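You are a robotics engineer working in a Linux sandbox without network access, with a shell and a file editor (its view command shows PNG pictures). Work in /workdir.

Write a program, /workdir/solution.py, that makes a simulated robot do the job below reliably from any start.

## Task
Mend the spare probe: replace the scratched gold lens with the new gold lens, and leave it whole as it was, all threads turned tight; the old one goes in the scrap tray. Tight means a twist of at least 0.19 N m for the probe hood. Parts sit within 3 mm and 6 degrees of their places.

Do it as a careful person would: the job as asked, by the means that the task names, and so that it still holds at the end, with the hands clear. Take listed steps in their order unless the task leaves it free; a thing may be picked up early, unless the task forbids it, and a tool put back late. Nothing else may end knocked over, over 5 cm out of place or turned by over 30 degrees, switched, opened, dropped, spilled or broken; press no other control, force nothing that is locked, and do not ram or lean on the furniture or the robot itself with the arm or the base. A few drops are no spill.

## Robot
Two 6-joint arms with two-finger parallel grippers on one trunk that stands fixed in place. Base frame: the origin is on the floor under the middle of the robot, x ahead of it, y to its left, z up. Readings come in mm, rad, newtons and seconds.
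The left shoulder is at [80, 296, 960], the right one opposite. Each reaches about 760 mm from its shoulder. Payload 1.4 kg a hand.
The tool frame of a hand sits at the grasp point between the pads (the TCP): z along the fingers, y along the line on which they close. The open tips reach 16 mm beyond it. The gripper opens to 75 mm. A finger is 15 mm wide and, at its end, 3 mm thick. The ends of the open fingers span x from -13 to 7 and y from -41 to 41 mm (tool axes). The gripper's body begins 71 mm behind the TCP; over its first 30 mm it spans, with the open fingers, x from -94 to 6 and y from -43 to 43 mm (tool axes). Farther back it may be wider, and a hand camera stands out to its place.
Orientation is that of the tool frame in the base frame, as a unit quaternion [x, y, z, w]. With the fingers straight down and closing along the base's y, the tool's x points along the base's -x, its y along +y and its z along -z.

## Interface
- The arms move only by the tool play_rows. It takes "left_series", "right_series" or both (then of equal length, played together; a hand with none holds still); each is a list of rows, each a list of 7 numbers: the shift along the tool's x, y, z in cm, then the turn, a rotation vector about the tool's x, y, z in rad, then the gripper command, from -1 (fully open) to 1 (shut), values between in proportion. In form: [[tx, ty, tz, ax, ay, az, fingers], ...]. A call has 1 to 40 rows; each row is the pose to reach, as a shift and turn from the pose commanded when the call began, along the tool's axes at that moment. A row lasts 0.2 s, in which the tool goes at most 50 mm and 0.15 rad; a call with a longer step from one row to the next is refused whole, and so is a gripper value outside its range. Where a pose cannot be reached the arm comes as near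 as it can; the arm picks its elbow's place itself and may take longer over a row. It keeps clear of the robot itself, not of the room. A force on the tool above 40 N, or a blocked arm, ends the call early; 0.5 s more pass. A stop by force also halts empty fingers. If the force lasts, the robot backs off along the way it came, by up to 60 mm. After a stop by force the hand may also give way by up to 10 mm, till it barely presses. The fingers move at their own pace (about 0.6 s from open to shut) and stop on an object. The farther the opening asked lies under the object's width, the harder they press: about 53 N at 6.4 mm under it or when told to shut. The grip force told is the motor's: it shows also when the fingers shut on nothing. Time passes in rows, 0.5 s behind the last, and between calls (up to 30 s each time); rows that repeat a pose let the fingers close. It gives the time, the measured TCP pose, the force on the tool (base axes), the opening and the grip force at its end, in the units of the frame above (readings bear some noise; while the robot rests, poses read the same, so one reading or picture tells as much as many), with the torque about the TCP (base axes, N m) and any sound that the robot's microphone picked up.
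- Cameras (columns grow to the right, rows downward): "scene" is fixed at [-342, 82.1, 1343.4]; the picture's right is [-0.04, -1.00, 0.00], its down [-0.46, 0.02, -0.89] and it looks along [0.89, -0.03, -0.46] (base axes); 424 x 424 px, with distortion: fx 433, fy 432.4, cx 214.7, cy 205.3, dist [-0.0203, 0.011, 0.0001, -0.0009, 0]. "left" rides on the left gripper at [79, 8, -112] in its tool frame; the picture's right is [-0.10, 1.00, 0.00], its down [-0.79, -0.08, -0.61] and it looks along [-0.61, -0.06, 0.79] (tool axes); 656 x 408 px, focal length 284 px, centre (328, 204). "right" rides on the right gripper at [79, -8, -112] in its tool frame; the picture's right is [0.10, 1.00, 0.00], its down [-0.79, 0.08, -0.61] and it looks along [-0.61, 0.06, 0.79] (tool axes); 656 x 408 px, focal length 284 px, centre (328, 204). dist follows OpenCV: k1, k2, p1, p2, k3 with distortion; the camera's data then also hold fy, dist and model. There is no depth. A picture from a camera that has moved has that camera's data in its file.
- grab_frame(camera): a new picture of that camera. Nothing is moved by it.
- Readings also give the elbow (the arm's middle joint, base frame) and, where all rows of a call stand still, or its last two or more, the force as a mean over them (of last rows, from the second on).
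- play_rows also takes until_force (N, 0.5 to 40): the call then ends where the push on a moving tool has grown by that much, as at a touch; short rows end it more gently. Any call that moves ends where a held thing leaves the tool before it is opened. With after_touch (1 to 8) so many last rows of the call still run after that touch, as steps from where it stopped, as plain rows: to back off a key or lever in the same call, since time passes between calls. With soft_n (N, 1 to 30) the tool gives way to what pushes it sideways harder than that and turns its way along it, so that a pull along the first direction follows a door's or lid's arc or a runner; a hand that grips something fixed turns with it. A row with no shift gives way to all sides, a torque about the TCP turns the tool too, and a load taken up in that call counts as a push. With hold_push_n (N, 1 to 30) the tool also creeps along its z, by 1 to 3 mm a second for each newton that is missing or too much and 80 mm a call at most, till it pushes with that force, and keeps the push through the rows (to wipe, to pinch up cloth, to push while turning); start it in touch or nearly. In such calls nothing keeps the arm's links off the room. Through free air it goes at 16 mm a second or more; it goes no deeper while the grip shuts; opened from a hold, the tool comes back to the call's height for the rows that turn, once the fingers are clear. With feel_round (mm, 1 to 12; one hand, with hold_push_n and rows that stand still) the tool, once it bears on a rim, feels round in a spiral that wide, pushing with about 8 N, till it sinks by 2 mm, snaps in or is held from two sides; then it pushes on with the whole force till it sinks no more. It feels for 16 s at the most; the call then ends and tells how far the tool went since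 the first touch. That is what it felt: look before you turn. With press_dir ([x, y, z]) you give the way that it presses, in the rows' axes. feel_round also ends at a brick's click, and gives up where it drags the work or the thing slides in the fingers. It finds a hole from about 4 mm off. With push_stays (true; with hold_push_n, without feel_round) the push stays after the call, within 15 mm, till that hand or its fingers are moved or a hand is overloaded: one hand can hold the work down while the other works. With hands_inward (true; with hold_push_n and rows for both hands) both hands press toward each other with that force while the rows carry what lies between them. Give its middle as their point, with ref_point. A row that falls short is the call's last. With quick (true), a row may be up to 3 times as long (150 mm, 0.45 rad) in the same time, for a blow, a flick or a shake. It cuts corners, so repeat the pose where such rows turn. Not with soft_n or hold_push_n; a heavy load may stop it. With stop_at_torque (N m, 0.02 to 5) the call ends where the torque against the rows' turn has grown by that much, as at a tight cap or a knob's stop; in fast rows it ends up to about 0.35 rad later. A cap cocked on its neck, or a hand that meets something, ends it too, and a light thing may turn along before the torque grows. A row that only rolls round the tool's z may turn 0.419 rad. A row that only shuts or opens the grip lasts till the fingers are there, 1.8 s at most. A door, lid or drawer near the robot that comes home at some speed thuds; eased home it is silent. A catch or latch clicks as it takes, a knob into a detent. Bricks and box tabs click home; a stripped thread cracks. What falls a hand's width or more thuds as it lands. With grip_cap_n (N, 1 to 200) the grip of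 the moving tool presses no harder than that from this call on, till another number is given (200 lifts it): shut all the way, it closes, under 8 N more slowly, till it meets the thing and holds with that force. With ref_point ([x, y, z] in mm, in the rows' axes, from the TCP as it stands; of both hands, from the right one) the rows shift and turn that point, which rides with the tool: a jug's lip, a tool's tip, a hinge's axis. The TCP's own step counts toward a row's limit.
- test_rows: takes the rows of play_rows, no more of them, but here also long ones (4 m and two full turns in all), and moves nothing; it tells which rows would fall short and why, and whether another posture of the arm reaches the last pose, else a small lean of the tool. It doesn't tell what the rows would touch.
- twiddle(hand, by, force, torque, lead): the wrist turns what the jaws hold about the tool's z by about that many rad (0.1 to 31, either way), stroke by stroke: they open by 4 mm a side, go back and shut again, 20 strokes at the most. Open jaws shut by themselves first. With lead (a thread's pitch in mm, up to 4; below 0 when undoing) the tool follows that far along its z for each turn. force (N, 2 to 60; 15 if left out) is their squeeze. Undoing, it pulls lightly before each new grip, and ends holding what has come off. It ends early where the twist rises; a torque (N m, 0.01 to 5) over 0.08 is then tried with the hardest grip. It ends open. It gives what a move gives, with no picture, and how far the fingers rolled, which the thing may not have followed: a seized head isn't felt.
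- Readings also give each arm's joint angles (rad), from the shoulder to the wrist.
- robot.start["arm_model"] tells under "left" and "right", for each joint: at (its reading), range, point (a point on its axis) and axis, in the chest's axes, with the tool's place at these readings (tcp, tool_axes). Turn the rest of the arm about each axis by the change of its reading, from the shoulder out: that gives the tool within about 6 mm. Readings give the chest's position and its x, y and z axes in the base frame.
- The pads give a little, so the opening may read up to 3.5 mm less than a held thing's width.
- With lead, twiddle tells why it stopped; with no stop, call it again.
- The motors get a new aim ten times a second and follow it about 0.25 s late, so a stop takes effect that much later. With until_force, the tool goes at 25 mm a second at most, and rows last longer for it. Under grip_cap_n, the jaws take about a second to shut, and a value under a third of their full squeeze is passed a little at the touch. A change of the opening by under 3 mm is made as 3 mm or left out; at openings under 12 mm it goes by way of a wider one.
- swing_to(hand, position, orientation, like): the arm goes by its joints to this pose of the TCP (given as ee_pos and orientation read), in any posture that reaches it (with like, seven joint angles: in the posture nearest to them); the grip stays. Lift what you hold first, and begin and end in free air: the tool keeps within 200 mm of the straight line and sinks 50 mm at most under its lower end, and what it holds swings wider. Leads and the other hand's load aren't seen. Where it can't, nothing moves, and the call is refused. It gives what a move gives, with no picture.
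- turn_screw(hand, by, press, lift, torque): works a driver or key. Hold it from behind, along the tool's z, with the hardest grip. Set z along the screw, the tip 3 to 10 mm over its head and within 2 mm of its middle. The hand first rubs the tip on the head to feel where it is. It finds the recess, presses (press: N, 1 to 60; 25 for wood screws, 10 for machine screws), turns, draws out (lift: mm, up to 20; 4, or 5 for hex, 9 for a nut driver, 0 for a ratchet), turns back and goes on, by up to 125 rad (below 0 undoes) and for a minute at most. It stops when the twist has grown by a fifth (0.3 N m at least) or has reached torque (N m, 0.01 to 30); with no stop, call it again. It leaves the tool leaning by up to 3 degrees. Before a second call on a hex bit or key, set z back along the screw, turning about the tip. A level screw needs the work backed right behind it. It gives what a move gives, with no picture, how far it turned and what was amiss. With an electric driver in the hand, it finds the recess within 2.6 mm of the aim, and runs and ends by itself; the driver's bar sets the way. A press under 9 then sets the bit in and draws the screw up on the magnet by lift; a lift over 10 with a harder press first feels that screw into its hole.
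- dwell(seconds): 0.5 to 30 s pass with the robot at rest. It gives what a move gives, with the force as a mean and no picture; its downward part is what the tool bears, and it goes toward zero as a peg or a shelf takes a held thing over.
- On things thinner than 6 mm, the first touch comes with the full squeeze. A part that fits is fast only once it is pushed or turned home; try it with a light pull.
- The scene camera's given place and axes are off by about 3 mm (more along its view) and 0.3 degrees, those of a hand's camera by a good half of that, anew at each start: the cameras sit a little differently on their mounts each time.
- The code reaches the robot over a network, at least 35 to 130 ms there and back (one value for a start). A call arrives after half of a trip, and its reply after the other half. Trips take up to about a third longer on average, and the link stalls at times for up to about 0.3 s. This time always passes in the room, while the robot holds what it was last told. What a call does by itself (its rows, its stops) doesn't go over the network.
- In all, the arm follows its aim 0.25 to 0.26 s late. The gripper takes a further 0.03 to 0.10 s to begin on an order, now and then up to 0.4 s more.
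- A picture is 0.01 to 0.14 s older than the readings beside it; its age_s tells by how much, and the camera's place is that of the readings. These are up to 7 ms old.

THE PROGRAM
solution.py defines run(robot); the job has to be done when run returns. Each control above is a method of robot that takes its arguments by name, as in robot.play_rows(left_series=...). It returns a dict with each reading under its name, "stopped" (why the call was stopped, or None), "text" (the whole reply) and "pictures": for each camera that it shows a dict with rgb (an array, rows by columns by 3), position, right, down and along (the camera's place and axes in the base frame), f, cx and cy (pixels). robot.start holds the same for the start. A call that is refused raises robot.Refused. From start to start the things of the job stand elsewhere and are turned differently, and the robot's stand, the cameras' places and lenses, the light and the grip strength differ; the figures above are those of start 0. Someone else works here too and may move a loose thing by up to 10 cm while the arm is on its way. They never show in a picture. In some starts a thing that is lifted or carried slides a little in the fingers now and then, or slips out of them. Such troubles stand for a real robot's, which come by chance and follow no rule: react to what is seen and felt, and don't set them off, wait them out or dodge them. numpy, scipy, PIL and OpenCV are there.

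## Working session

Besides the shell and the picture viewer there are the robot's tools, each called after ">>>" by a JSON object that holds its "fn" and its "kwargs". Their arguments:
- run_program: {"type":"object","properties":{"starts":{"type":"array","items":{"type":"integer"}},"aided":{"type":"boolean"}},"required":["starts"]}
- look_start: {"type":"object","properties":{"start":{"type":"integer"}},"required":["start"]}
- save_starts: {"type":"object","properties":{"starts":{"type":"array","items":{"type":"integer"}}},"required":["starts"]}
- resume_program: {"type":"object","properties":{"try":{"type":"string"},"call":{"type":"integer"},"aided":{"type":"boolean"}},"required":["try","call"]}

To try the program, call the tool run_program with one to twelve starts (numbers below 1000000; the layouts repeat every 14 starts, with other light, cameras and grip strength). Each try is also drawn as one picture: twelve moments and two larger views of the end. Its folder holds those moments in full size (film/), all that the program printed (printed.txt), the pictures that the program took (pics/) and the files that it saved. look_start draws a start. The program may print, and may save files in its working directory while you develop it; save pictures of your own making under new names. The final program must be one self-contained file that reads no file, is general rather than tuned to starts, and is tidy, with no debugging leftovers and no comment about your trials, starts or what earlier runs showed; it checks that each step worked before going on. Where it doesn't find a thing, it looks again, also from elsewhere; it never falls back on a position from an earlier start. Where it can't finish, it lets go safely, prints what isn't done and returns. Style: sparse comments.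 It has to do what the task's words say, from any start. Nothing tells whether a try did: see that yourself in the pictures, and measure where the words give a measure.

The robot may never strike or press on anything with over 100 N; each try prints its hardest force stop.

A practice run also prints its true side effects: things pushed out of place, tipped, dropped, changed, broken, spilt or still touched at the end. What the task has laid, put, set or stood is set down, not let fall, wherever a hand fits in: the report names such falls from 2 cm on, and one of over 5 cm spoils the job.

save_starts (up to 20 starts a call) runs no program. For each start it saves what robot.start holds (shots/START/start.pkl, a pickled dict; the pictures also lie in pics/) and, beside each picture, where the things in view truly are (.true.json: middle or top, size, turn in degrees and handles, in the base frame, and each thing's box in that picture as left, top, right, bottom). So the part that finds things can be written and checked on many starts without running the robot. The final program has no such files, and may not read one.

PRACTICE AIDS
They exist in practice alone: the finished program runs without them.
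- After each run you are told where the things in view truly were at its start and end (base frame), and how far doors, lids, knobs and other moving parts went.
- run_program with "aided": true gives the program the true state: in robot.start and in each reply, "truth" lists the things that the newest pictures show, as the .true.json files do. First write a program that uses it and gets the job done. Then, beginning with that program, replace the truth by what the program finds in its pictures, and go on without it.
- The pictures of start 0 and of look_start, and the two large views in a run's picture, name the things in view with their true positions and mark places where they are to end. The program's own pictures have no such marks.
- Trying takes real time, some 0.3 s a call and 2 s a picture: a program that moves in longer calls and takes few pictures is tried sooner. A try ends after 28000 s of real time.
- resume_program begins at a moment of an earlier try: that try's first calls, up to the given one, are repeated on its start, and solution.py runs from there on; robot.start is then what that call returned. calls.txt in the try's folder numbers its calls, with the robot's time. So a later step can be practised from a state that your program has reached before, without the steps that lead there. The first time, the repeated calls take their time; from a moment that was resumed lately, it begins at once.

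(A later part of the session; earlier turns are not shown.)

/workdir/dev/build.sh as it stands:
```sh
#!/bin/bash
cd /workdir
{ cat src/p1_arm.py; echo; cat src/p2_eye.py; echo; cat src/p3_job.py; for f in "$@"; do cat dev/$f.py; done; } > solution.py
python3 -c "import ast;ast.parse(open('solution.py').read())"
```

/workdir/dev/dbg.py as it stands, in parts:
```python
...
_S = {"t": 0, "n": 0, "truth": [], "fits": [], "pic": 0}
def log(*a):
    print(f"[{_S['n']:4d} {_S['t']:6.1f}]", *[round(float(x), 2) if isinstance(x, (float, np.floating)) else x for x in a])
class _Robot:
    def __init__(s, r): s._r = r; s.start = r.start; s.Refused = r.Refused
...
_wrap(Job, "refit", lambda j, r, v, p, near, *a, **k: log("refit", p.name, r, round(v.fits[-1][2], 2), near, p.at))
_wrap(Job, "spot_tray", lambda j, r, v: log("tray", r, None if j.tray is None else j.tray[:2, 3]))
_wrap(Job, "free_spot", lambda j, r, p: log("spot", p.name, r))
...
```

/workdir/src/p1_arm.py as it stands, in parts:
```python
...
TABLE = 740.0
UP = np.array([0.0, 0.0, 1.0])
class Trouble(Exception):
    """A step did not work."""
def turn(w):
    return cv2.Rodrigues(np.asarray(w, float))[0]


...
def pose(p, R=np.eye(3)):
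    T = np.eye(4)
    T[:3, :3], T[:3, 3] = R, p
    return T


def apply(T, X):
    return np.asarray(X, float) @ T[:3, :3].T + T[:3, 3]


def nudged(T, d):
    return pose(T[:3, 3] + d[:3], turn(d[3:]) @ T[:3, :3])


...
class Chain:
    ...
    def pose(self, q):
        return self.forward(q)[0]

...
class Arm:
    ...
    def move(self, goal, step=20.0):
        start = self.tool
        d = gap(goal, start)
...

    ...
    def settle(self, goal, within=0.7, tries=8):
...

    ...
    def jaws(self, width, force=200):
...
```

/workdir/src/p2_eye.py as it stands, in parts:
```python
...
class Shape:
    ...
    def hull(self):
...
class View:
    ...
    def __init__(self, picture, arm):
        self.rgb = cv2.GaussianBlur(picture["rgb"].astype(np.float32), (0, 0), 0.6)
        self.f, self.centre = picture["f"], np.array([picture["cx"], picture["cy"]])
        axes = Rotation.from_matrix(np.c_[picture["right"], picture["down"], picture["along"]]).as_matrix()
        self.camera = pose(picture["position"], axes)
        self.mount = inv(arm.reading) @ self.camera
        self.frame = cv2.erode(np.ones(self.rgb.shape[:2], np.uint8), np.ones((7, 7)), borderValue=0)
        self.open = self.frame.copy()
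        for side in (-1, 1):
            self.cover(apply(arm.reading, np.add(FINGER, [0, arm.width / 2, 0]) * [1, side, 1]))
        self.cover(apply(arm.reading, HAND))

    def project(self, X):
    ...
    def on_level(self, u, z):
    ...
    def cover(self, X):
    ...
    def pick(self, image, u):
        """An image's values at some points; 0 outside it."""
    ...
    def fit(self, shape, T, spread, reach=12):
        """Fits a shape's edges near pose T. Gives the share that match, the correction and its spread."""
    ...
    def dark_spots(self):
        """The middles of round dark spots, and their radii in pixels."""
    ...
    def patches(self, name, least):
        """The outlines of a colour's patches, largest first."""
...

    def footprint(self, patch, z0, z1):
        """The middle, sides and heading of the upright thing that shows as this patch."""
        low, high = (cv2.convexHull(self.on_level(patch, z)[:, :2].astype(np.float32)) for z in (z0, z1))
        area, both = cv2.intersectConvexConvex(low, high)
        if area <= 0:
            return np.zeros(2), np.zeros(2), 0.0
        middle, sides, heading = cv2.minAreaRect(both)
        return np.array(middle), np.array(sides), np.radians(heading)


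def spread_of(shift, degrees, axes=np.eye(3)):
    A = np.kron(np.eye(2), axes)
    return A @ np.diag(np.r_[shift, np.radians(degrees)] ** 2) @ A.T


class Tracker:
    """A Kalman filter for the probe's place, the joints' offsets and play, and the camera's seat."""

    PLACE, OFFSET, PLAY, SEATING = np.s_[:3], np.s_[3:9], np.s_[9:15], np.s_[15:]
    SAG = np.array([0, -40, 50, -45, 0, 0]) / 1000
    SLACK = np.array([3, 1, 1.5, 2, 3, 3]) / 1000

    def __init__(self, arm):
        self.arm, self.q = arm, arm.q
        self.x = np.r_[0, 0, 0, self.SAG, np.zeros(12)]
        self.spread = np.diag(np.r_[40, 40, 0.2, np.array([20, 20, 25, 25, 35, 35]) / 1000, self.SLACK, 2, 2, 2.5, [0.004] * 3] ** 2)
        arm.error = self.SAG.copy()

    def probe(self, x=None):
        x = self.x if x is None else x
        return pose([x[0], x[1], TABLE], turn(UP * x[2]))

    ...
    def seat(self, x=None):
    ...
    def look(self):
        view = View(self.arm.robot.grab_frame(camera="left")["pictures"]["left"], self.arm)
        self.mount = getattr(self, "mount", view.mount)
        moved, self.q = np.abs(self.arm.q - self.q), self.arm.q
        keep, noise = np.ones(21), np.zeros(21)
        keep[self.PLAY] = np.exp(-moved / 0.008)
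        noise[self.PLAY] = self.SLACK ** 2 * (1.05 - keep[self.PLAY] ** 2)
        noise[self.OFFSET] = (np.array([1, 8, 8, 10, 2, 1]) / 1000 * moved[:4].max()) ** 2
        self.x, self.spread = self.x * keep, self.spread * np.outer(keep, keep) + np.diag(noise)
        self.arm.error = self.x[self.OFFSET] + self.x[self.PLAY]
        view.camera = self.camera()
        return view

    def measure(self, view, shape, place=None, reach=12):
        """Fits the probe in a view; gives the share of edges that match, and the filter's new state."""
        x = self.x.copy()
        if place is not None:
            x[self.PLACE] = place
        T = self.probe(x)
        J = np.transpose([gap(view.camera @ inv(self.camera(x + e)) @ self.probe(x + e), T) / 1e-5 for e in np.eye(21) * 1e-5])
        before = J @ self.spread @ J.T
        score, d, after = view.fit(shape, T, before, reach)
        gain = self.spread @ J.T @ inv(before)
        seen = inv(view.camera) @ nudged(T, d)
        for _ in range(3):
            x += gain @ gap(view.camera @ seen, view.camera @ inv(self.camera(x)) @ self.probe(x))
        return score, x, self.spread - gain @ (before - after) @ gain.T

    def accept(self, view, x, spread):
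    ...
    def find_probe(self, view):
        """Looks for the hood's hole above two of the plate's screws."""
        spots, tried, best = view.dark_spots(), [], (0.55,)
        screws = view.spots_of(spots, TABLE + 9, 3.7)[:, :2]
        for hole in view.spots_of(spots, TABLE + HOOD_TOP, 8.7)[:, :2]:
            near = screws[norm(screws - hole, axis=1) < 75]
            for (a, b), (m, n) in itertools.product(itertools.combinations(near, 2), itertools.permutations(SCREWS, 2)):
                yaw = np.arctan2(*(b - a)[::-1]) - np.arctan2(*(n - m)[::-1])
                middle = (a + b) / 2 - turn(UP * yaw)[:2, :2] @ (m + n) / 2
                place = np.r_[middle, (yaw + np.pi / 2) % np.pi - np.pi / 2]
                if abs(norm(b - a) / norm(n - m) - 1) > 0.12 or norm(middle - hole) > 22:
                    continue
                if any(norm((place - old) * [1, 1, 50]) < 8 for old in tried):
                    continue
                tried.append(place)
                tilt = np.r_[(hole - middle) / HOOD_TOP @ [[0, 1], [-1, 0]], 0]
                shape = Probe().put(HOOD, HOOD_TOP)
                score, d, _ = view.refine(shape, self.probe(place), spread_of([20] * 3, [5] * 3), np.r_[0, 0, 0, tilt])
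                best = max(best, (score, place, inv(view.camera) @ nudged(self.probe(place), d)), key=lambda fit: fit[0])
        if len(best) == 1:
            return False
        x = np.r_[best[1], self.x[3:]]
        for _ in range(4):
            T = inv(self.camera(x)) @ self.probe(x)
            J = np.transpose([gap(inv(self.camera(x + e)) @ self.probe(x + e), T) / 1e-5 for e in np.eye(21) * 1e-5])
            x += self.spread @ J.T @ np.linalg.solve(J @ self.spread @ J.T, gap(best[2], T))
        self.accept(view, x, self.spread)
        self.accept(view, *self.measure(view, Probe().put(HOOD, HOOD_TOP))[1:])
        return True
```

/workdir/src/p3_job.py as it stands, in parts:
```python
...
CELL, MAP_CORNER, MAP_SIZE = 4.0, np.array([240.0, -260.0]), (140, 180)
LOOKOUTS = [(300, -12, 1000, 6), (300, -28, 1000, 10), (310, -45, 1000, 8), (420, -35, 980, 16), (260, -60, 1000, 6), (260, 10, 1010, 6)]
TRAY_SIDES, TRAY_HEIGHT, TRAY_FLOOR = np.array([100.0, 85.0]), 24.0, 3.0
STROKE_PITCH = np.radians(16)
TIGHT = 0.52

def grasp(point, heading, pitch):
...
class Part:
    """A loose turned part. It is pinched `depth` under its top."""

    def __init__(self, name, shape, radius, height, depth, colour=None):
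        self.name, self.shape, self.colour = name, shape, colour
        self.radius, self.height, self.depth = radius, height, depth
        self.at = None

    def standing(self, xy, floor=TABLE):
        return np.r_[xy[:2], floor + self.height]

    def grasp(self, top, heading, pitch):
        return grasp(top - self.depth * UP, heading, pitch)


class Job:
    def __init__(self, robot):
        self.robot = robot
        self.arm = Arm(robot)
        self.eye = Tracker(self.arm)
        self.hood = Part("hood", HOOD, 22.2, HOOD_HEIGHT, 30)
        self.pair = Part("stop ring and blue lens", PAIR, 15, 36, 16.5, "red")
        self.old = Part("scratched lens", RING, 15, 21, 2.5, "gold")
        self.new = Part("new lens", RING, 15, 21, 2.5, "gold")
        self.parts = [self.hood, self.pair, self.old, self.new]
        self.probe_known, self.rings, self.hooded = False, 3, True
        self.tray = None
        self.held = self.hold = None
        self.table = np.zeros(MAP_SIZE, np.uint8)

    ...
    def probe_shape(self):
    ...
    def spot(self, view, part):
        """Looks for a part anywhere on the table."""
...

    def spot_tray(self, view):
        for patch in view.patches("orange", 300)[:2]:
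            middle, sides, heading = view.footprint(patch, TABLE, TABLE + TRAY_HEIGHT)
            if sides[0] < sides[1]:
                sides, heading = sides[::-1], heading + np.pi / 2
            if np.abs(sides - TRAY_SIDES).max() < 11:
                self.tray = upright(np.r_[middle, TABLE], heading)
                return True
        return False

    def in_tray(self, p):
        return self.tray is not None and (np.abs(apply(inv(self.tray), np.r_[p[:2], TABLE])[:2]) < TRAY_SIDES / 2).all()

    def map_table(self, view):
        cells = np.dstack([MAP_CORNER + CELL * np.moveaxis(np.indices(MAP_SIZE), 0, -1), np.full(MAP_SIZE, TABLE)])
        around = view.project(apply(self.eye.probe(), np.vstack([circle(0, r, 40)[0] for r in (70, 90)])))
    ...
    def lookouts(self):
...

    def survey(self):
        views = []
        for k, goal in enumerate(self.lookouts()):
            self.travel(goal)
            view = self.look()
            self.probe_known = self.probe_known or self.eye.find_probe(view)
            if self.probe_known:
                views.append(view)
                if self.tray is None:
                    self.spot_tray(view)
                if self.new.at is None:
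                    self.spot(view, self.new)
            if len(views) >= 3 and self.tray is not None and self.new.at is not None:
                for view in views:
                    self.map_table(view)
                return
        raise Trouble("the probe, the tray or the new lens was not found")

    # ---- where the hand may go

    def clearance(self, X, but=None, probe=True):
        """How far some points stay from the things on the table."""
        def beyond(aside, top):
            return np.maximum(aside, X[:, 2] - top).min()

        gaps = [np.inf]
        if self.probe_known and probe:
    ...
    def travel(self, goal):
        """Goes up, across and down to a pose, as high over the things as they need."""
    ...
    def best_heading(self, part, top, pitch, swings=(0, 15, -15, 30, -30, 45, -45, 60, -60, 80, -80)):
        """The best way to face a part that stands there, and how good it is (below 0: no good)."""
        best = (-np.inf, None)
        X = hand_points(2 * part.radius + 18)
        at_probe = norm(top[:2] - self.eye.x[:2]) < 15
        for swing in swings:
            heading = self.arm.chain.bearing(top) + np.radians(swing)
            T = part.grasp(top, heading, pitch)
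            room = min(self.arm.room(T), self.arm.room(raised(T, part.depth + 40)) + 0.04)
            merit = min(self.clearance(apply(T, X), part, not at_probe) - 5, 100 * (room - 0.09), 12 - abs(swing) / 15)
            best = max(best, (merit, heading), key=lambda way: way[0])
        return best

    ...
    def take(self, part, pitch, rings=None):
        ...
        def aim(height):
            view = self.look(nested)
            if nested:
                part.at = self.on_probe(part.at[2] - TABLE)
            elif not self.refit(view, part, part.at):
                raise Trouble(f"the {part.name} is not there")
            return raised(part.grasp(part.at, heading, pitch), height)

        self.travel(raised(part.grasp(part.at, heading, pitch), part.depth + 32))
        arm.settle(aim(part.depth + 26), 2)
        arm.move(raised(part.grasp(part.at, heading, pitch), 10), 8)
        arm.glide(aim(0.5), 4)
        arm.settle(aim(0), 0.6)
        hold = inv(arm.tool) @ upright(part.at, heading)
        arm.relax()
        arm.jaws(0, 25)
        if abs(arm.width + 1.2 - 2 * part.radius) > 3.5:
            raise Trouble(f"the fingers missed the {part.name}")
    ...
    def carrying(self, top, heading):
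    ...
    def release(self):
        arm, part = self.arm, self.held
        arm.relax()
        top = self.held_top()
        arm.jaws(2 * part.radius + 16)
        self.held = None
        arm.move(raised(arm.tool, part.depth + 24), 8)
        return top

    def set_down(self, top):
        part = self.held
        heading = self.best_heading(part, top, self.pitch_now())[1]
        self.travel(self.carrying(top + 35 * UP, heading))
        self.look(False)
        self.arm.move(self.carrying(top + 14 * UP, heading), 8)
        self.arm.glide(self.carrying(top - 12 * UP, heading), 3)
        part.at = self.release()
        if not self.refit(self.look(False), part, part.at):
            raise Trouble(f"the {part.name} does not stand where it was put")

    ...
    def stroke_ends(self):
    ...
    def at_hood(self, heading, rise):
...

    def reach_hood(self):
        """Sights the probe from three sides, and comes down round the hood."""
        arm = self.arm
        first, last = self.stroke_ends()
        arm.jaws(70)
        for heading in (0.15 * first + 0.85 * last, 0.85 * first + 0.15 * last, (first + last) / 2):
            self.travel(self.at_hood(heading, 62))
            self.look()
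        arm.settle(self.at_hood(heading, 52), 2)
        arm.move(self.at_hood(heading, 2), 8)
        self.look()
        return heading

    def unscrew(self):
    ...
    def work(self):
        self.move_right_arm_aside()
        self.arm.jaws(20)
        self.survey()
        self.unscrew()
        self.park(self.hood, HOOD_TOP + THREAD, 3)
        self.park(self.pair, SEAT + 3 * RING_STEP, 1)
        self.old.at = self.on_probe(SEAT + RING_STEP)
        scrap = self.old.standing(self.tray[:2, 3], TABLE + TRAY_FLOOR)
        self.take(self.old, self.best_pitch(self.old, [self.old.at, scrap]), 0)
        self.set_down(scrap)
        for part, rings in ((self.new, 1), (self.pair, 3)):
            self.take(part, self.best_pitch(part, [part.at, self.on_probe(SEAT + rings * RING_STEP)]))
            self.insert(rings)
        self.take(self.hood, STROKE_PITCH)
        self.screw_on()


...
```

View /workdir/view/m.png

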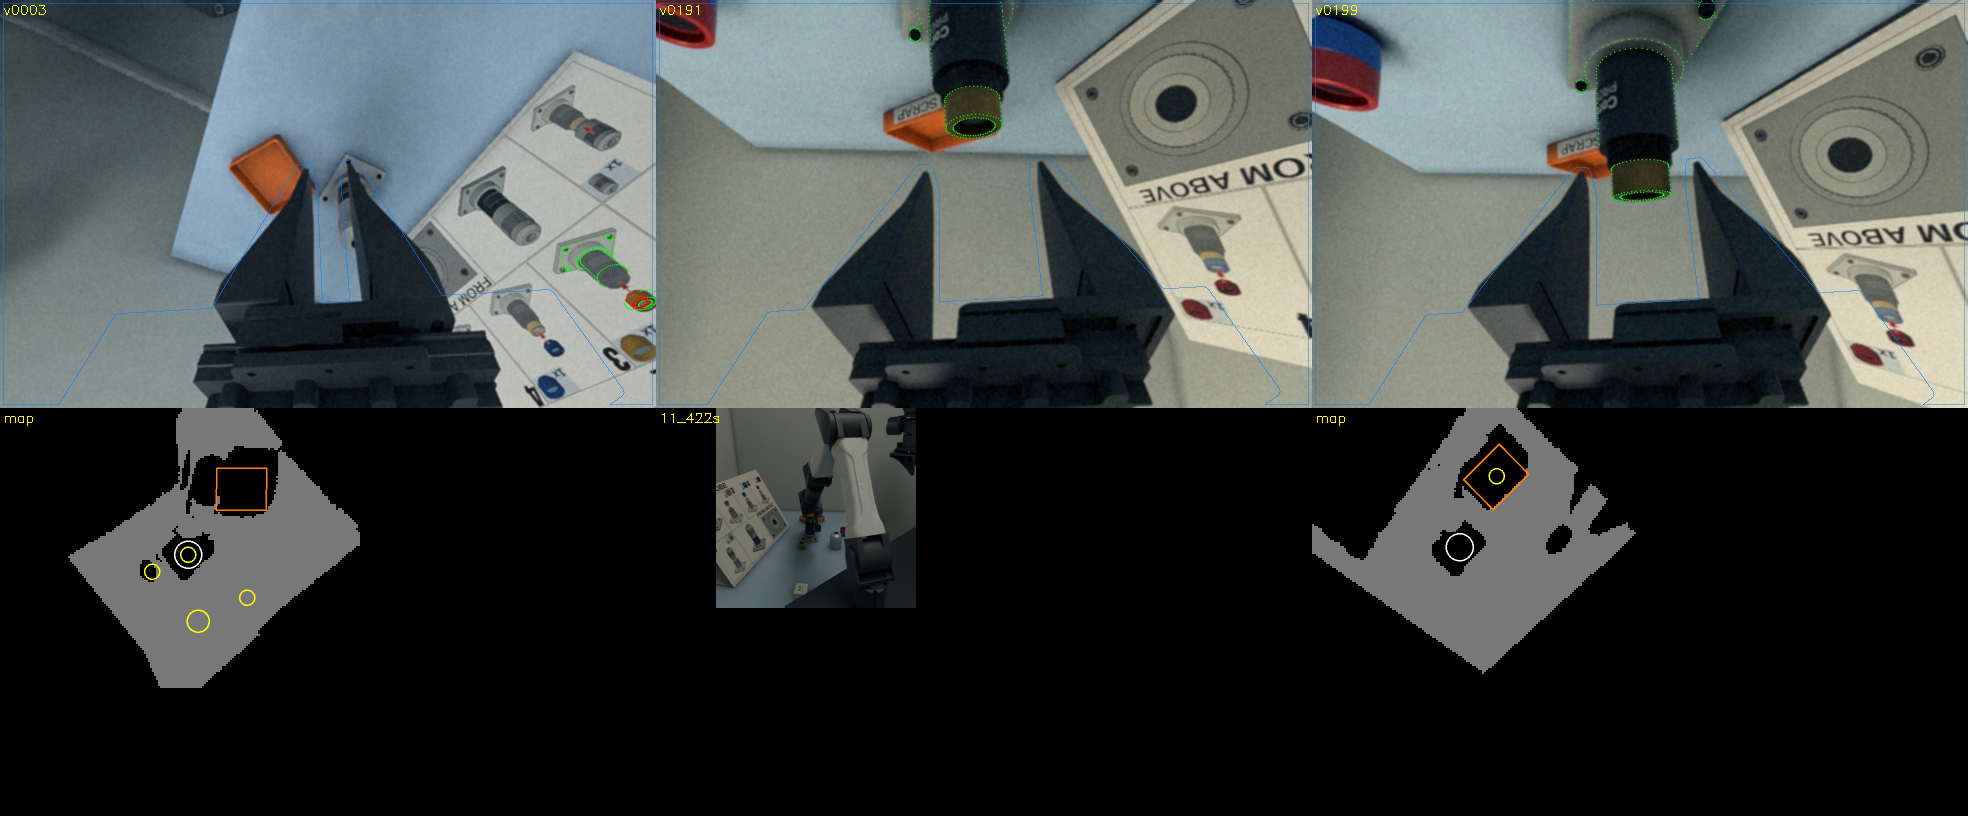

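```bash
cd /workdir && python3 - <<'EOF'
s=open('src/p2_eye.py').read()
s=s.replace('''        self.mount = inv(arm.reading) @ self.camera
''','''        self.q, self.mount = arm.q, inv(arm.reading) @ self.camera
''')
s=s.replace('''        self.arm, self.q = arm, arm.q
        self.x = np.r_[0, 0, 0, self.SAG, np.zeros(12)]
        self.spread = np.diag(np.r_[40, 40, 0.2, np.array([20, 20, 25, 25, 35, 35]) / 1000, self.SLACK, 2, 2, 2.5, [0.004] * 3] ** 2)
        arm.error = self.SAG.copy()
''','''        self.arm, self.q, self.mount = arm, arm.q, None
        self.x, self.spread = self.FIRST_GUESS, self.FIRST_SPREAD
        arm.error = self.x[self.OFFSET]
''')
s=s.replace('''    SAG = np.array([0, -40, 50, -45, 0, 0]) / 1000
    SLACK = np.array([3, 1, 1.5, 2, 3, 3]) / 1000
''','''    SLACK = np.array([3, 1, 1.5, 2, 3, 3]) / 1000
    FIRST_GUESS = np.r_[0, 0, 0, np.array([0, -10, 15, -10, 0, 0]) / 1000, np.zeros(12)]
    FIRST_SPREAD = np.diag(np.r_[60, 60, 0.3, np.array([15, 20, 25, 45, 35, 40]) / 1000, SLACK, 2, 2, 2.5, [0.004] * 3] ** 2)
''')
s=s.replace('''        self.mount = getattr(self, "mount", view.mount)
''','''        self.mount = view.mount if self.mount is None else self.mount
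''')
s=s.replace('''    def measure(self, view, shape, place=None, reach=12):
        """Fits the probe in a view; gives the share of edges that match, and the filter's new state."""
        x = self.x.copy()
        if place is not None:
            x[self.PLACE] = place
        T = self.probe(x)
''','''    def recall(self, view):
        """An earlier view, with its camera placed by what is known now."""
        view.camera = self.arm.chain.pose(view.q + self.x[self.OFFSET]) @ self.seat()
        return view

    def measure(self, view, shape, reach=12):
        """Fits the probe in a view; gives the share of edges that match, and the filter's new state."""
        x = self.x.copy()
        T = self.probe(x)
''')
s=s.replace('''                best = max(best, (score, place, inv(view.camera) @ nudged(self.probe(place), d)), key=lambda fit: fit[0])
''','''                if score > best[0] and norm(d[3:5]) < 0.15 and norm(d[:3]) < 35:
                    best = score, place, inv(view.camera) @ nudged(self.probe(place), d)
''')
s=s.replace('''        x = np.r_[best[1], self.x[3:]]
''','''        x, self.spread = np.r_[best[1], self.FIRST_GUESS[3:]], self.FIRST_SPREAD
''')
s=s.replace("spots, tried, best = view.dark_spots(), [], (0.55,)","spots, tried, best = view.dark_spots(), [], (0.6,)")
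a=s.index("    def footprint(self"); b=s.index("def spread_of")
s=s[:b].rstrip()+'''

    def fit_box(self, patch, corners):
        """Fits the outline of a box on the table to a patch. Gives their overlap and the box's pose."""
        def painted(u):
            return cv2.fillConvexPoly(np.zeros_like(self.open), cv2.convexHull(np.round(8 * u).astype(np.int32)), 1, shift=3) & self.open

        def placed(x):
            return pose([x[0], x[1], TABLE], turn(UP * x[2] / 50))

        def overlap(x):
            box = painted(self.project(apply(placed(x), corners)))
            return cv2.countNonZero(box & seen) / max(1, cv2.countNonZero(box | seen))

        seen, best = painted(patch), (0.0, None)
        middle = self.on_level(np.argwhere(seen).mean(0)[::-1], TABLE + corners[:, 2].mean())[0, :2]
        for yaw in np.arange(4) * np.pi / 4:
            x, step = np.r_[middle, 50 * yaw], 12.0
            while step > 0.7:
                trial = max((x + step * e for e in np.vstack([np.zeros(3), np.eye(3), -np.eye(3)])), key=overlap)
                x, step = trial, step / 2 if (trial == x).all() else step
            best = max(best, (overlap(x), placed(x)), key=lambda fit: fit[0])
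        return best


'''+s[b:]
open('src/p2_eye.py','w').write(s)

s=open('src/p3_job.py').read()
s=s.replace('''    """A loose turned part. It is pinched `depth` under its top."""''','''    """A loose turned part. The fingertips reach `depth` under its top.\"""''')
s=s.replace('''        return grasp(top - self.depth * UP, heading, pitch)''','''        return grasp(top + (8 * np.cos(pitch) + 8 * np.sin(pitch) - self.depth) * UP, heading, pitch)''')
s=s.replace('HOOD_HEIGHT, 30)','HOOD_HEIGHT, 39)').replace('36, 16.5, "red")','36, 26, "red")').replace('21, 2.5, "gold")','21, 11.5, "gold")')
s=s.replace("part.depth + 40)) + 0.04","part.depth + 32)) + 0.04").replace("part.depth + 32))\n        arm.settle(aim(part.depth + 26), 2)","part.depth + 23))\n        arm.settle(aim(part.depth + 18), 2)").replace("part.depth + 24), 8)","part.depth + 16), 8)")
a=s.index("    def spot_tray(self"); b=s.index("    def in_tray(self")
s=s[:a]+'''    def spot_tray(self, view):
        """Gives the tray's pose in a view and the share of it that shows, or None."""
        self.cover_things(view)
        for patch in view.patches("orange", 200)[:2]:
            overlap, T = view.fit_box(patch, TRAY)
            if overlap > 0.78:
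                return T, view.pick(view.open, view.project(apply(T, TRAY))).mean()

    def cover_things(self, view):
        view.cover(apply(self.eye.probe(), self.probe_shape().hull()))
        for part in (self.hood, self.pair):
            if part.at is not None:
                view.cover(part.at + part.shape.hull())

'''+s[b:]
a=s.index("    def survey(self"); b=s.index("    # ---- where the hand may go")
s=s[:a]+'''    def find_probe(self):
        """Goes from lookout to lookout till two of them agree on the probe; gives the views."""
        views, guessed = [], False
        for goal in self.lookouts():
            self.travel(goal)
            views.append(self.look())
            if guessed and not self.probe_known:
                score, x, spread = self.eye.measure(views[-1], self.probe_shape(), 24)
                self.probe_known = score > 0.6
                if self.probe_known:
                    self.eye.accept(views[-1], x, spread)
            if not self.probe_known:
                guessed = self.eye.find_probe(views[-1]) or guessed
            if self.probe_known and len(views) >= 4:
                return views
        raise Trouble("the probe was not found")

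    def survey(self, views):
        views = [self.eye.recall(view) for view in views]
        for view in views:
            self.map_table(view)
        trays = [tray for tray in map(self.spot_tray, views) if tray]
        if trays:
            self.tray = max(trays, key=lambda tray: tray[1])[0]
        if self.tray is None or not any(self.spot(view, self.new) for view in views):
            raise Trouble("the tray or the new lens was not found")

'''+s[b:]
s=s.replace("TRAY_SIDES, TRAY_HEIGHT, TRAY_FLOOR = np.array([100.0, 85.0]), 24.0, 3.0\n","TRAY_SIDES, TRAY_HEIGHT, TRAY_FLOOR = np.array([100.0, 85.0]), 24.0, 3.0\nTRAY = np.array([(x * a, y * b, z) for a, b in ((50, 39.5), (47, 42.5)) for x in (-1, 1) for y in (-1, 1) for z in (0, TRAY_HEIGHT)])\n")
s=s.replace("LOOKOUTS = [(300, -12, 1000, 6), (300, -28, 1000, 10), (310, -45, 1000, 8), (420, -35, 980, 16), (260, -60, 1000, 6), (260, 10, 1010, 6)]",
"LOOKOUTS = [(300, -2, 1000, 8), (290, -24, 1000, 16), (310, -47, 1000, 10), (430, -32, 990, 20), (260, -58, 1000, 8), (250, -34, 1000, 6), (380, -12, 1000, 16)]")
s=s.replace('''    def reach_hood(self):
        """Sights the probe from three sides, and comes down round the hood."""
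        arm = self.arm
        first, last = self.stroke_ends()
        arm.jaws(70)
        for heading in (0.15 * first + 0.85 * last, 0.85 * first + 0.15 * last, (first + last) / 2):
            self.travel(self.at_hood(heading, 62))
            self.look()
        arm.settle''','''    def sight_probe(self):
        """Looks at the probe from three sides, which tells the joints' offsets."""
        first, last = self.stroke_ends()
        self.arm.jaws(70)
        for share in (0.15, 0.85, 0.5):
            self.travel(self.at_hood(first + share * (last - first), 64))
            self.look()

    def reach_hood(self):
        arm, heading = self.arm, np.mean(self.stroke_ends())
        arm.settle''')
s=s.replace("        self.survey()\n        self.unscrew()","        views = self.find_probe()\n        self.sight_probe()\n        self.survey(views)\n        self.unscrew()")
s=s.replace('''        self.look(False)
        self.arm.move(self.carrying(top + 14''','''        view = self.look(False)
        if part is self.old and (tray := self.spot_tray(view)):
            self.tray = tray[0]
            top = part.standing(self.tray[:2, 3], TABLE + TRAY_FLOOR)
        self.arm.move(self.carrying(top + 14''')
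open('src/p3_job.py','w').write(s)
s=open('dev/dbg.py').read()
s=s.replace('log("tray", r, None if j.tray is None else j.tray[:2, 3])','log("tray", r and (r[0][:2, 3] - j.eye.x[:2], round(np.degrees(np.arctan2(r[0][1, 0], r[0][0, 0]))), r[1]))')
s=s.replace('def log(*a):\n','def log(*a):\n    if a[0] in _QUIET: return\n').replace('_S = {','_QUIET = ("glide",)\n_S = {')
open('dev/dbg.py','w').write(s)
EOF
grep -n "footprint" src/*.py; dev/build.sh dbg
```

```text
src/p2_eye.py:237:    def footprint(self, patch, z0, z1):
src/p3_job.py:102:            found = [view.footprint(patch, TABLE + part.height - 15, TABLE + part.height) for patch in view.patches(part.colour, 25)]
```

>>> {"fn": "run_program", "kwargs": {"starts": [2,3,4,5,6,7,8,9,10,11,12,13], "aided": true}}

```text
start 2: the program ran to its end; ended at 976 s after 537 calls; force stops 0; side effects: none; picture: runs/015_start2/film.png
truly, at the start (base frame, mm): gold lens middle [598.0, 104.0, 750.0], turned -25.0 degrees; red stop ring middle [513.0, 230.0, 849.0], turned -45.0 degrees; probe hood middle [513.0, 230.0, 837.0], turned -45.0 degrees; scrap tray top [458.0, 127.0, 743.0], turned 12.0 degrees; optical flat case middle [272.0, 456.0, 749.0], turned -47.0 degrees; scrap tray middle [458.0, 127.0, 752.0], turned 12.0 degrees; leaflet middle [629.0, 441.0, 873.0], turned -45.0 degrees
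truly, at the end (base frame, mm): red stop ring middle [513.0, 229.0, 849.0], turned -45.0 degrees; probe hood middle [513.0, 230.0, 837.0], turned 125.0 degrees; scratched gold lens middle [459.0, 126.0, 754.0], turned -105.0 degrees; scrap tray top [458.0, 127.0, 743.0], turned 12.0 degrees; scrap tray middle [458.0, 127.0, 752.0], turned 12.0 degrees; leaflet middle [629.0, 441.0, 873.0], turned -45.0 degrees; optical flat case middle [272.0, 456.0, 749.0], turned -47.0 degrees
truly, parts that move: brown mailer right inner wall turns from 90 (shut) to 0 (open) degrees: 0 at the start, 0 to 0 on the way, 0 at the end
t 1 yaw 125.0
[ 413  714.3] line_up [ 0.7 -0.5  1.1] [-0.4  0.6 -0.2]
[ 416  717.7] look 55 ['0.93', '0.82'] probe [490.8 228.8] off [  3.4 -19.6  36.8  65.3   0.5 -13.2] held [ -0.2  -0.3 146.2] lean [0.7 0.5] hold [ -9.8  -0.4 -20. ] 
        T probe hood: [513.0, 229.0, 853.0] z[821.0, 886.0] tilt 1 yaw 125.0
[ 416  717.7] line_up [-0.4 -0.5 -1.2] [-0.5  0.7  0.1]
[ 426  733.9] seat 0 [-0.1  0.1 -0.2]
[ 426  733.9] hood on True
[ 436  751.9] screw 0.13 0.61 0.18 42.3
[ 437  754.7] screw 0.25 -0.19 0.08 42.3
[ 438  757.6] screw 0.38 -0.99 0.02 42.3
[ 439  760.2] screw 0.5 -1.73 0.03 42.3
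[ 447  778.4] screw 0.63 0.61 0.16 42.3
[ 448  781.2] screw 0.75 -0.19 0.14 42.3
[ 449  784.0] screw 0.88 -0.99 0.06 42.3
[ 450  786.6] screw 1.0 -1.73 0.15 42.3
[ 457  803.3] screw 1.13 0.61 0.22 42.3
[ 458  806.1] screw 1.25 -0.19 0.12 42.3
[ 459  809.1] screw 1.38 -0.99 -0.01 42.3
[ 460  811.7] screw 1.5 -1.73 0.04 42.3
[ 467  828.2] screw 1.63 0.61 0.03 42.3
[ 468  831.0] screw 1.75 -0.19 0.08 42.3
[ 469  833.8] screw 1.88 -0.99 -0.02 42.3
[ 470  836.5] screw 2.0 -1.73 0.0 42.3
[ 477  852.9] screw 2.13 0.61 0.14 42.3
[ 478  855.7] screw 2.25 -0.19 0.09 42.3
[ 479  858.5] screw 2.38 -0.99 0.03 42.3
[ 480  861.2] screw 2.5 -1.73 -0.04 42.3
[ 488  879.3] screw 2.63 0.61 0.19 42.3
[ 489  882.1] screw 2.75 -0.19 0.05 42.3
[ 490  884.9] screw 2.88 -0.99 0.05 42.3
[ 491  887.5] screw 3.0 -1.73 0.08 42.3
[ 499  905.6] screw 3.13 0.61 0.12 42.3
[ 500  908.4] screw 3.25 -0.19 0.1 42.3
[ 501  911.2] screw 3.38 -0.99 0.05 42.3
[ 502  913.8] screw 3.5 -1.73 0.07 42.3
[ 510  932.1] screw 3.63 0.61 -0.05 42.3
[ 511  933.7] screw 3.66 0.41 0.06 42.3
[ 512  935.3] screw 3.69 0.21 0.14 42.3
[ 513  936.9] screw 3.72 0.01 0.13 42.3
[ 514  938.5] screw 3.75 -0.19 0.11 42.3
[ 515  940.1] screw 3.79 -0.39 0.06 42.3
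[ 516  941.7] screw 3.82 -0.59 0.09 42.3
[ 517  943.3] screw 3.85 -0.79 0.03 42.3
[ 518  944.8] screw 3.88 -0.99 0.05 42.3
[ 519  946.1] screw 3.91 -1.19 0.08 42.3
[ 520  947.6] screw 3.95 -1.39 0.22 42.3
[ 521  949.0] screw 3.98 -1.59 0.3 42.3
[ 522  950.2] screw 3.98 -1.62 0.35 42.3
[ 523  951.4] screw 3.99 -1.64 0.23 42.3
[ 524  952.8] screw 4.0 -1.73 0.29 42.3
[ 533  971.0] screw 4.03 1.21 0.64 42.9
[ 537  975.9] look 56 ['0.85'] probe [490.5 229.1] off [  2.1 -13.6  34.7  65.3   1.3 -12. ] 
        T probe hood: [513.0, 230.0, 837.0] z[805.0, 869.0] tilt 0 yaw 125.0 
        T red stop ring: [513.0, 229.0, 849.0] z[839.0, 860.0] tilt 0 yaw -45.0
[ 537  975.9] end cpu 11.66

start 3: the program ran to its end; ended at 965 s after 525 calls; force stops 0; side effects: none; picture: runs/015_start3/film.png
truly, at the start (base frame, mm): gold lens middle [543.0, -96.0, 750.0], turned 157.0 degrees; probe hood middle [442.0, 159.0, 837.0], turned -45.0 degrees; scrap tray top [482.0, 16.0, 743.0], turned 92.0 degrees; optical flat case middle [202.0, 385.0, 749.0], turned -47.0 degrees; brown mailer right lid wing middle [151.0, 592.0, 741.0], turned to 0.0 degrees (shut 90.0, open 0.0); brown mailer right back ear middle [99.0, 525.0, 741.0], turned to 0.0 degrees (shut 90.0, open 0.0); brown mailer right outer wall middle [48.0, 461.0, 741.0], turned to -0.0 degrees (shut 90.0, open 0.0); brown mailer lid middle [81.0, 661.0, 741.0], turned to -0.0 degrees (shut 90.0, open 0.0); scrap tray middle [482.0, 16.0, 752.0], turned 92.0 degrees; brown mailer back wall middle [23.0, 603.0, 741.0], turned to -0.0 degrees (shut 90.0, open 0.0); brown mailer tuck flap middle [136.0, 716.0, 741.0], turned to -0.0 degrees (shut 90.0, open 0.0); leaflet middle [237.0, 817.0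, 873.0], turned -45.0 degrees; brown mailer middle [-35.0, 544.0, 741.0], turned -45.0 degrees; leaflet middle [528.0, 306.0, 873.0], turned -47.0 degrees
truly, at the end (base frame, mm): red stop ring middle [442.0, 158.0, 849.0], turned -45.0 degrees; probe hood middle [442.0, 159.0, 837.0], turned 132.0 degrees; scratched gold lens middle [488.0, 18.0, 754.0], turned -29.0 degrees; scrap tray top [482.0, 15.0, 743.0], turned 92.0 degrees; leaflet middle [528.0, 306.0, 873.0], turned -47.0 degrees; scrap tray middle [482.0, 15.0, 752.0], turned 92.0 degrees
truly, parts that move: brown mailer right lid wing turns from 90 (shut) to 0 (open) degrees: 0 at the start, 0 to 0 on the way, 0 at the end; brown mailer right back ear turns from 90 (shut) to 0 (open) degrees: 0 at the start, 0 to 0 on the way, 0 at the end; brown mailer right outer wall turns from 90 (shut) to 0 (open) degrees: -0 at the start, -0 to -0 on the way, -0 at the end; brown mailer lid turns from 90 (shut) to 0 (open) degrees: -0 at the start, -0 to -0 on the way, -0 at the end; brown mailer back wall turns from 90 (shut) to 0 (open) degrees: -0 at the start, -0 to -0 on the way, -0 at the end; brown mailer tuck flap turns from 90 (shut) to 0 (open) degrees: -0 at the start, -0 to -0 on the way, -0 at the end
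.6   0.1 -19.4]
[ 384  674.1] line_up [-0.2 -0.5 45.1] [ 0.1  0.4 -0.1]
[ 398  695.6] look 56 ['0.93', '0.86'] probe [450.4 162.8] off [ -3.   -6.    4.5 -31.   10.2 -48.5] held [  0.1   0.2 146.9] lean [0.2 0.1] hold [ -9.5   0.1 -19.5] 
        T probe hood: [442.0, 159.0, 855.0] z[822.0, 887.0] tilt 0 yaw 133.0
[ 398  695.6] line_up [-0.   0.2 -0.5] [-0.1  0.2 -0. ]
[ 412  718.6] seat 0 [ 0.6  0.2 -1. ]
[ 412  718.6] hood on True
[ 420  733.4] screw 0.13 0.43 0.13 43.3
[ 421  736.2] screw 0.25 -0.37 0.06 43.3
[ 422  739.1] screw 0.38 -1.17 0.09 43.3
[ 423  741.7] screw 0.5 -1.91 0.14 43.3
[ 431  759.9] screw 0.63 0.43 0.12 43.3
[ 432  762.8] screw 0.75 -0.37 0.08 43.3
[ 433  765.6] screw 0.88 -1.17 0.05 43.3
[ 434  768.2] screw 1.0 -1.91 0.06 43.3
[ 442  786.5] screw 1.13 0.43 0.09 43.3
[ 443  789.3] screw 1.25 -0.37 0.09 43.3
[ 444  792.3] screw 1.38 -1.17 0.01 43.3
[ 445  795.0] screw 1.5 -1.91 0.1 43.2
[ 453  813.6] screw 1.63 0.43 0.09 43.2
[ 454  816.4] screw 1.75 -0.37 0.08 43.2
[ 455  819.4] screw 1.88 -1.17 0.02 43.2
[ 456  822.0] screw 2.0 -1.91 0.07 43.2
[ 463  838.7] screw 2.13 0.43 0.13 43.1
[ 464  841.8] screw 2.25 -0.37 0.09 43.1
[ 465  844.6] screw 2.38 -1.17 0.06 43.0
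[ 466  847.2] screw 2.5 -1.91 0.04 43.0
[ 474  865.4] screw 2.63 0.43 0.14 43.0
[ 475  868.3] screw 2.75 -0.37 0.02 42.9
[ 476  871.1] screw 2.88 -1.17 0.06 42.9
[ 477  873.8] screw 3.0 -1.91 0.09 42.8
[ 485  892.1] screw 3.13 0.43 0.11 42.2
[ 486  895.0] screw 3.25 -0.37 0.06 42.2
[ 487  897.8] screw 3.38 -1.17 0.11 42.2
[ 488  900.4] screw 3.5 -1.91 0.04 42.2
[ 497  920.3] screw 3.63 0.43 0.09 42.2
[ 498  922.0] screw 3.66 0.23 0.15 42.2
[ 499  923.6] screw 3.69 0.03 0.06 42.2
[ 500  925.2] screw 3.72 -0.17 0.07 42.2
[ 501  926.8] screw 3.75 -0.37 0.09 42.2
[ 502  928.3] screw 3.79 -0.57 0.03 42.2
[ 503  929.7] screw 3.82 -0.77 -0.01 42.2
[ 504  931.2] screw 3.85 -0.97 0.02 42.2
[ 505  932.6] screw 3.88 -1.17 -0.03 42.2
[ 506  934.0] screw 3.91 -1.37 -0.03 42.2
[ 507  935.4] screw 3.95 -1.57 -0.05 42.2
[ 508  936.8] screw 3.98 -1.77 0.21 42.2
[ 509  938.3] screw 4.0 -1.91 0.12 42.2
[ 517  955.1] screw 4.03 1.03 0.3 42.2
[ 518  956.3] screw 4.04 1.01 0.41 42.2
[ 519  957.5] screw 4.04 0.98 0.31 42.2
[ 520  958.8] screw 4.04 0.96 0.26 42.2
[ 521  960.4] screw 4.08 0.76 0.56 43.2
[ 525  965.3] look 57 ['0.90'] probe [450.4 162.8] off [  1.2  -3.2   0.3 -29.1  15.6 -46.9] 
        T probe hood: [442.0, 159.0, 837.0] z[805.0, 869.0] tilt 0 yaw 132.0
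[ 525  965.3] end cpu 12.2

start 4: the program ran to its end; ended at 458 s after 229 calls; force stops 0; side effects: none; picture: runs/015_start4/film.png
truly, at the start (base frame, mm): gold lens middle [531.0, 37.0, 750.0], turned 145.0 degrees; red stop ring middle [477.0, 194.0, 849.0], turned -45.0 degrees; probe hood middle [477.0, 194.0, 837.0], turned -45.0 degrees; scrap tray top [619.0, 124.0, 743.0], turned -45.0 degrees; optical flat case middle [237.0, 421.0, 749.0], turned -47.0 degrees; leaflet middle [631.0, 454.0, 873.0], turned -45.0 degrees
truly, at the end (base frame, mm): gold lens middle [531.0, 37.0, 750.0], turned 145.0 degrees; blue lens middle [416.0, 72.0, 750.0], turned -63.0 degrees; red stop ring middle [416.0, 72.0, 765.0], turned -64.0 degrees; scratched gold lens middle [626.0, 126.0, 754.0], turned -18.0 degrees; scrap tray top [619.0, 124.0, 743.0], turned -45.0 degrees; scrap tray middle [619.0, 124.0, 752.0], turned -45.0 degrees; leaflet middle [631.0, 454.0, 873.0], turned -45.0 degrees
truly, parts that move: brown mailer right inner wall turns from 90 (shut) to 0 (open) degrees: 0 at the start, 0 to 0 on the way, 0 at the end
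] held [  0.1  -0.1 146.4] lean [-0.4  0.3] hold [-6.4 -0.1 -9.2] 
        T red stop ring: [478.0, 194.0, 875.0] z[864.0, 885.0] tilt 0 yaw -45.0 
        T blue lens: [478.0, 194.0, 860.0] z[849.0, 870.0] tilt 0 yaw -45.0
[ 165  358.2] >> set_down [420.  64. 776.]
[ 168  363.7] look 21 ['0.69'] probe [482.5 188.9] off [ -0.9  -8.1   1.5 -20.2 -29.2   8.7] held [ -63.  -123.8   72.1] lean [ 0.2 -0.1] hold [-6.6 -0.  -8.9] 
        T red stop ring: [415.0, 71.0, 800.0] z[789.0, 811.0] tilt 1 yaw -63.0 
        T blue lens: [415.0, 71.0, 785.0] z[774.0, 795.0] tilt 1 yaw -63.0
[ 178  380.5] >> release
[ 182  385.0] look 22 [] probe [482.5 188.9] off [ -0.9  -8.1   1.5 -20.2 -29.2   8.5] 
        T red stop ring: [416.0, 72.0, 765.0] z[755.0, 776.0] tilt 0 yaw -64.0 
        T blue lens: [416.0, 72.0, 750.0] z[740.0, 761.0] tilt 0 yaw -63.0
[ 182  385.0] refit stop ring and blue lens True 0.81 [420.4  63.9 778.3] [421.2  63.6 777.7]
[ 182  385.0] pitch scratched lens 32.0
[ 182  385.0] >> take scratched lens 0.56 0
[ 186  392.3] look 23 ['0.78'] probe [482.5 188.8] off [  0.8  -8.4   0.6 -16.5 -27.2   6.5]
[ 189  395.9] look 24 ['0.74'] probe [482.5 188.8] off [  0.2  -8.5   0.  -17.  -27.5   7.1]
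[ 197  407.6] look 25 ['0.74'] probe [482.5 188.8] off [ -0.4  -8.6   1.2 -17.9 -28.    7.3]
[ 206  421.1] look 26 ['0.77', '0.78'] probe [482.5 188.8] off [ -0.7  -7.5   2.3 -17.4 -28.    7.2] held [  2.6  -0.4 113.7] lean [-0.6 -0.1] hold [-3.8 -0.2  8.4] 
        T scratched gold lens: [478.0, 195.0, 844.0] z[833.0, 855.0] tilt 0 yaw -45.0
[ 206  421.1] >> set_down [628.1 115.3 764. ]
[ 209  427.1] look 27 ['0.79'] probe [482.5 188.8] off [ -0.7  -8.1   1.6 -17.7 -28.    7.6] held [143.6 -72.3  60.1] lean [0.6 0.2] hold [-3.3 -0.1  7.7] 
        T scratched gold lens: [621.0, 123.0, 788.0] z[777.0, 798.0] tilt 1 yaw -19.0
[ 209  427.1] tray (array([147.9, -70.2]), 134, np.float64(0.625))
[ 220  445.5] >> release
[ 224  450.0] look 28 [] probe [482.5 188.8] off [ -0.7  -8.1   1.6 -17.7 -28.    7.6] 
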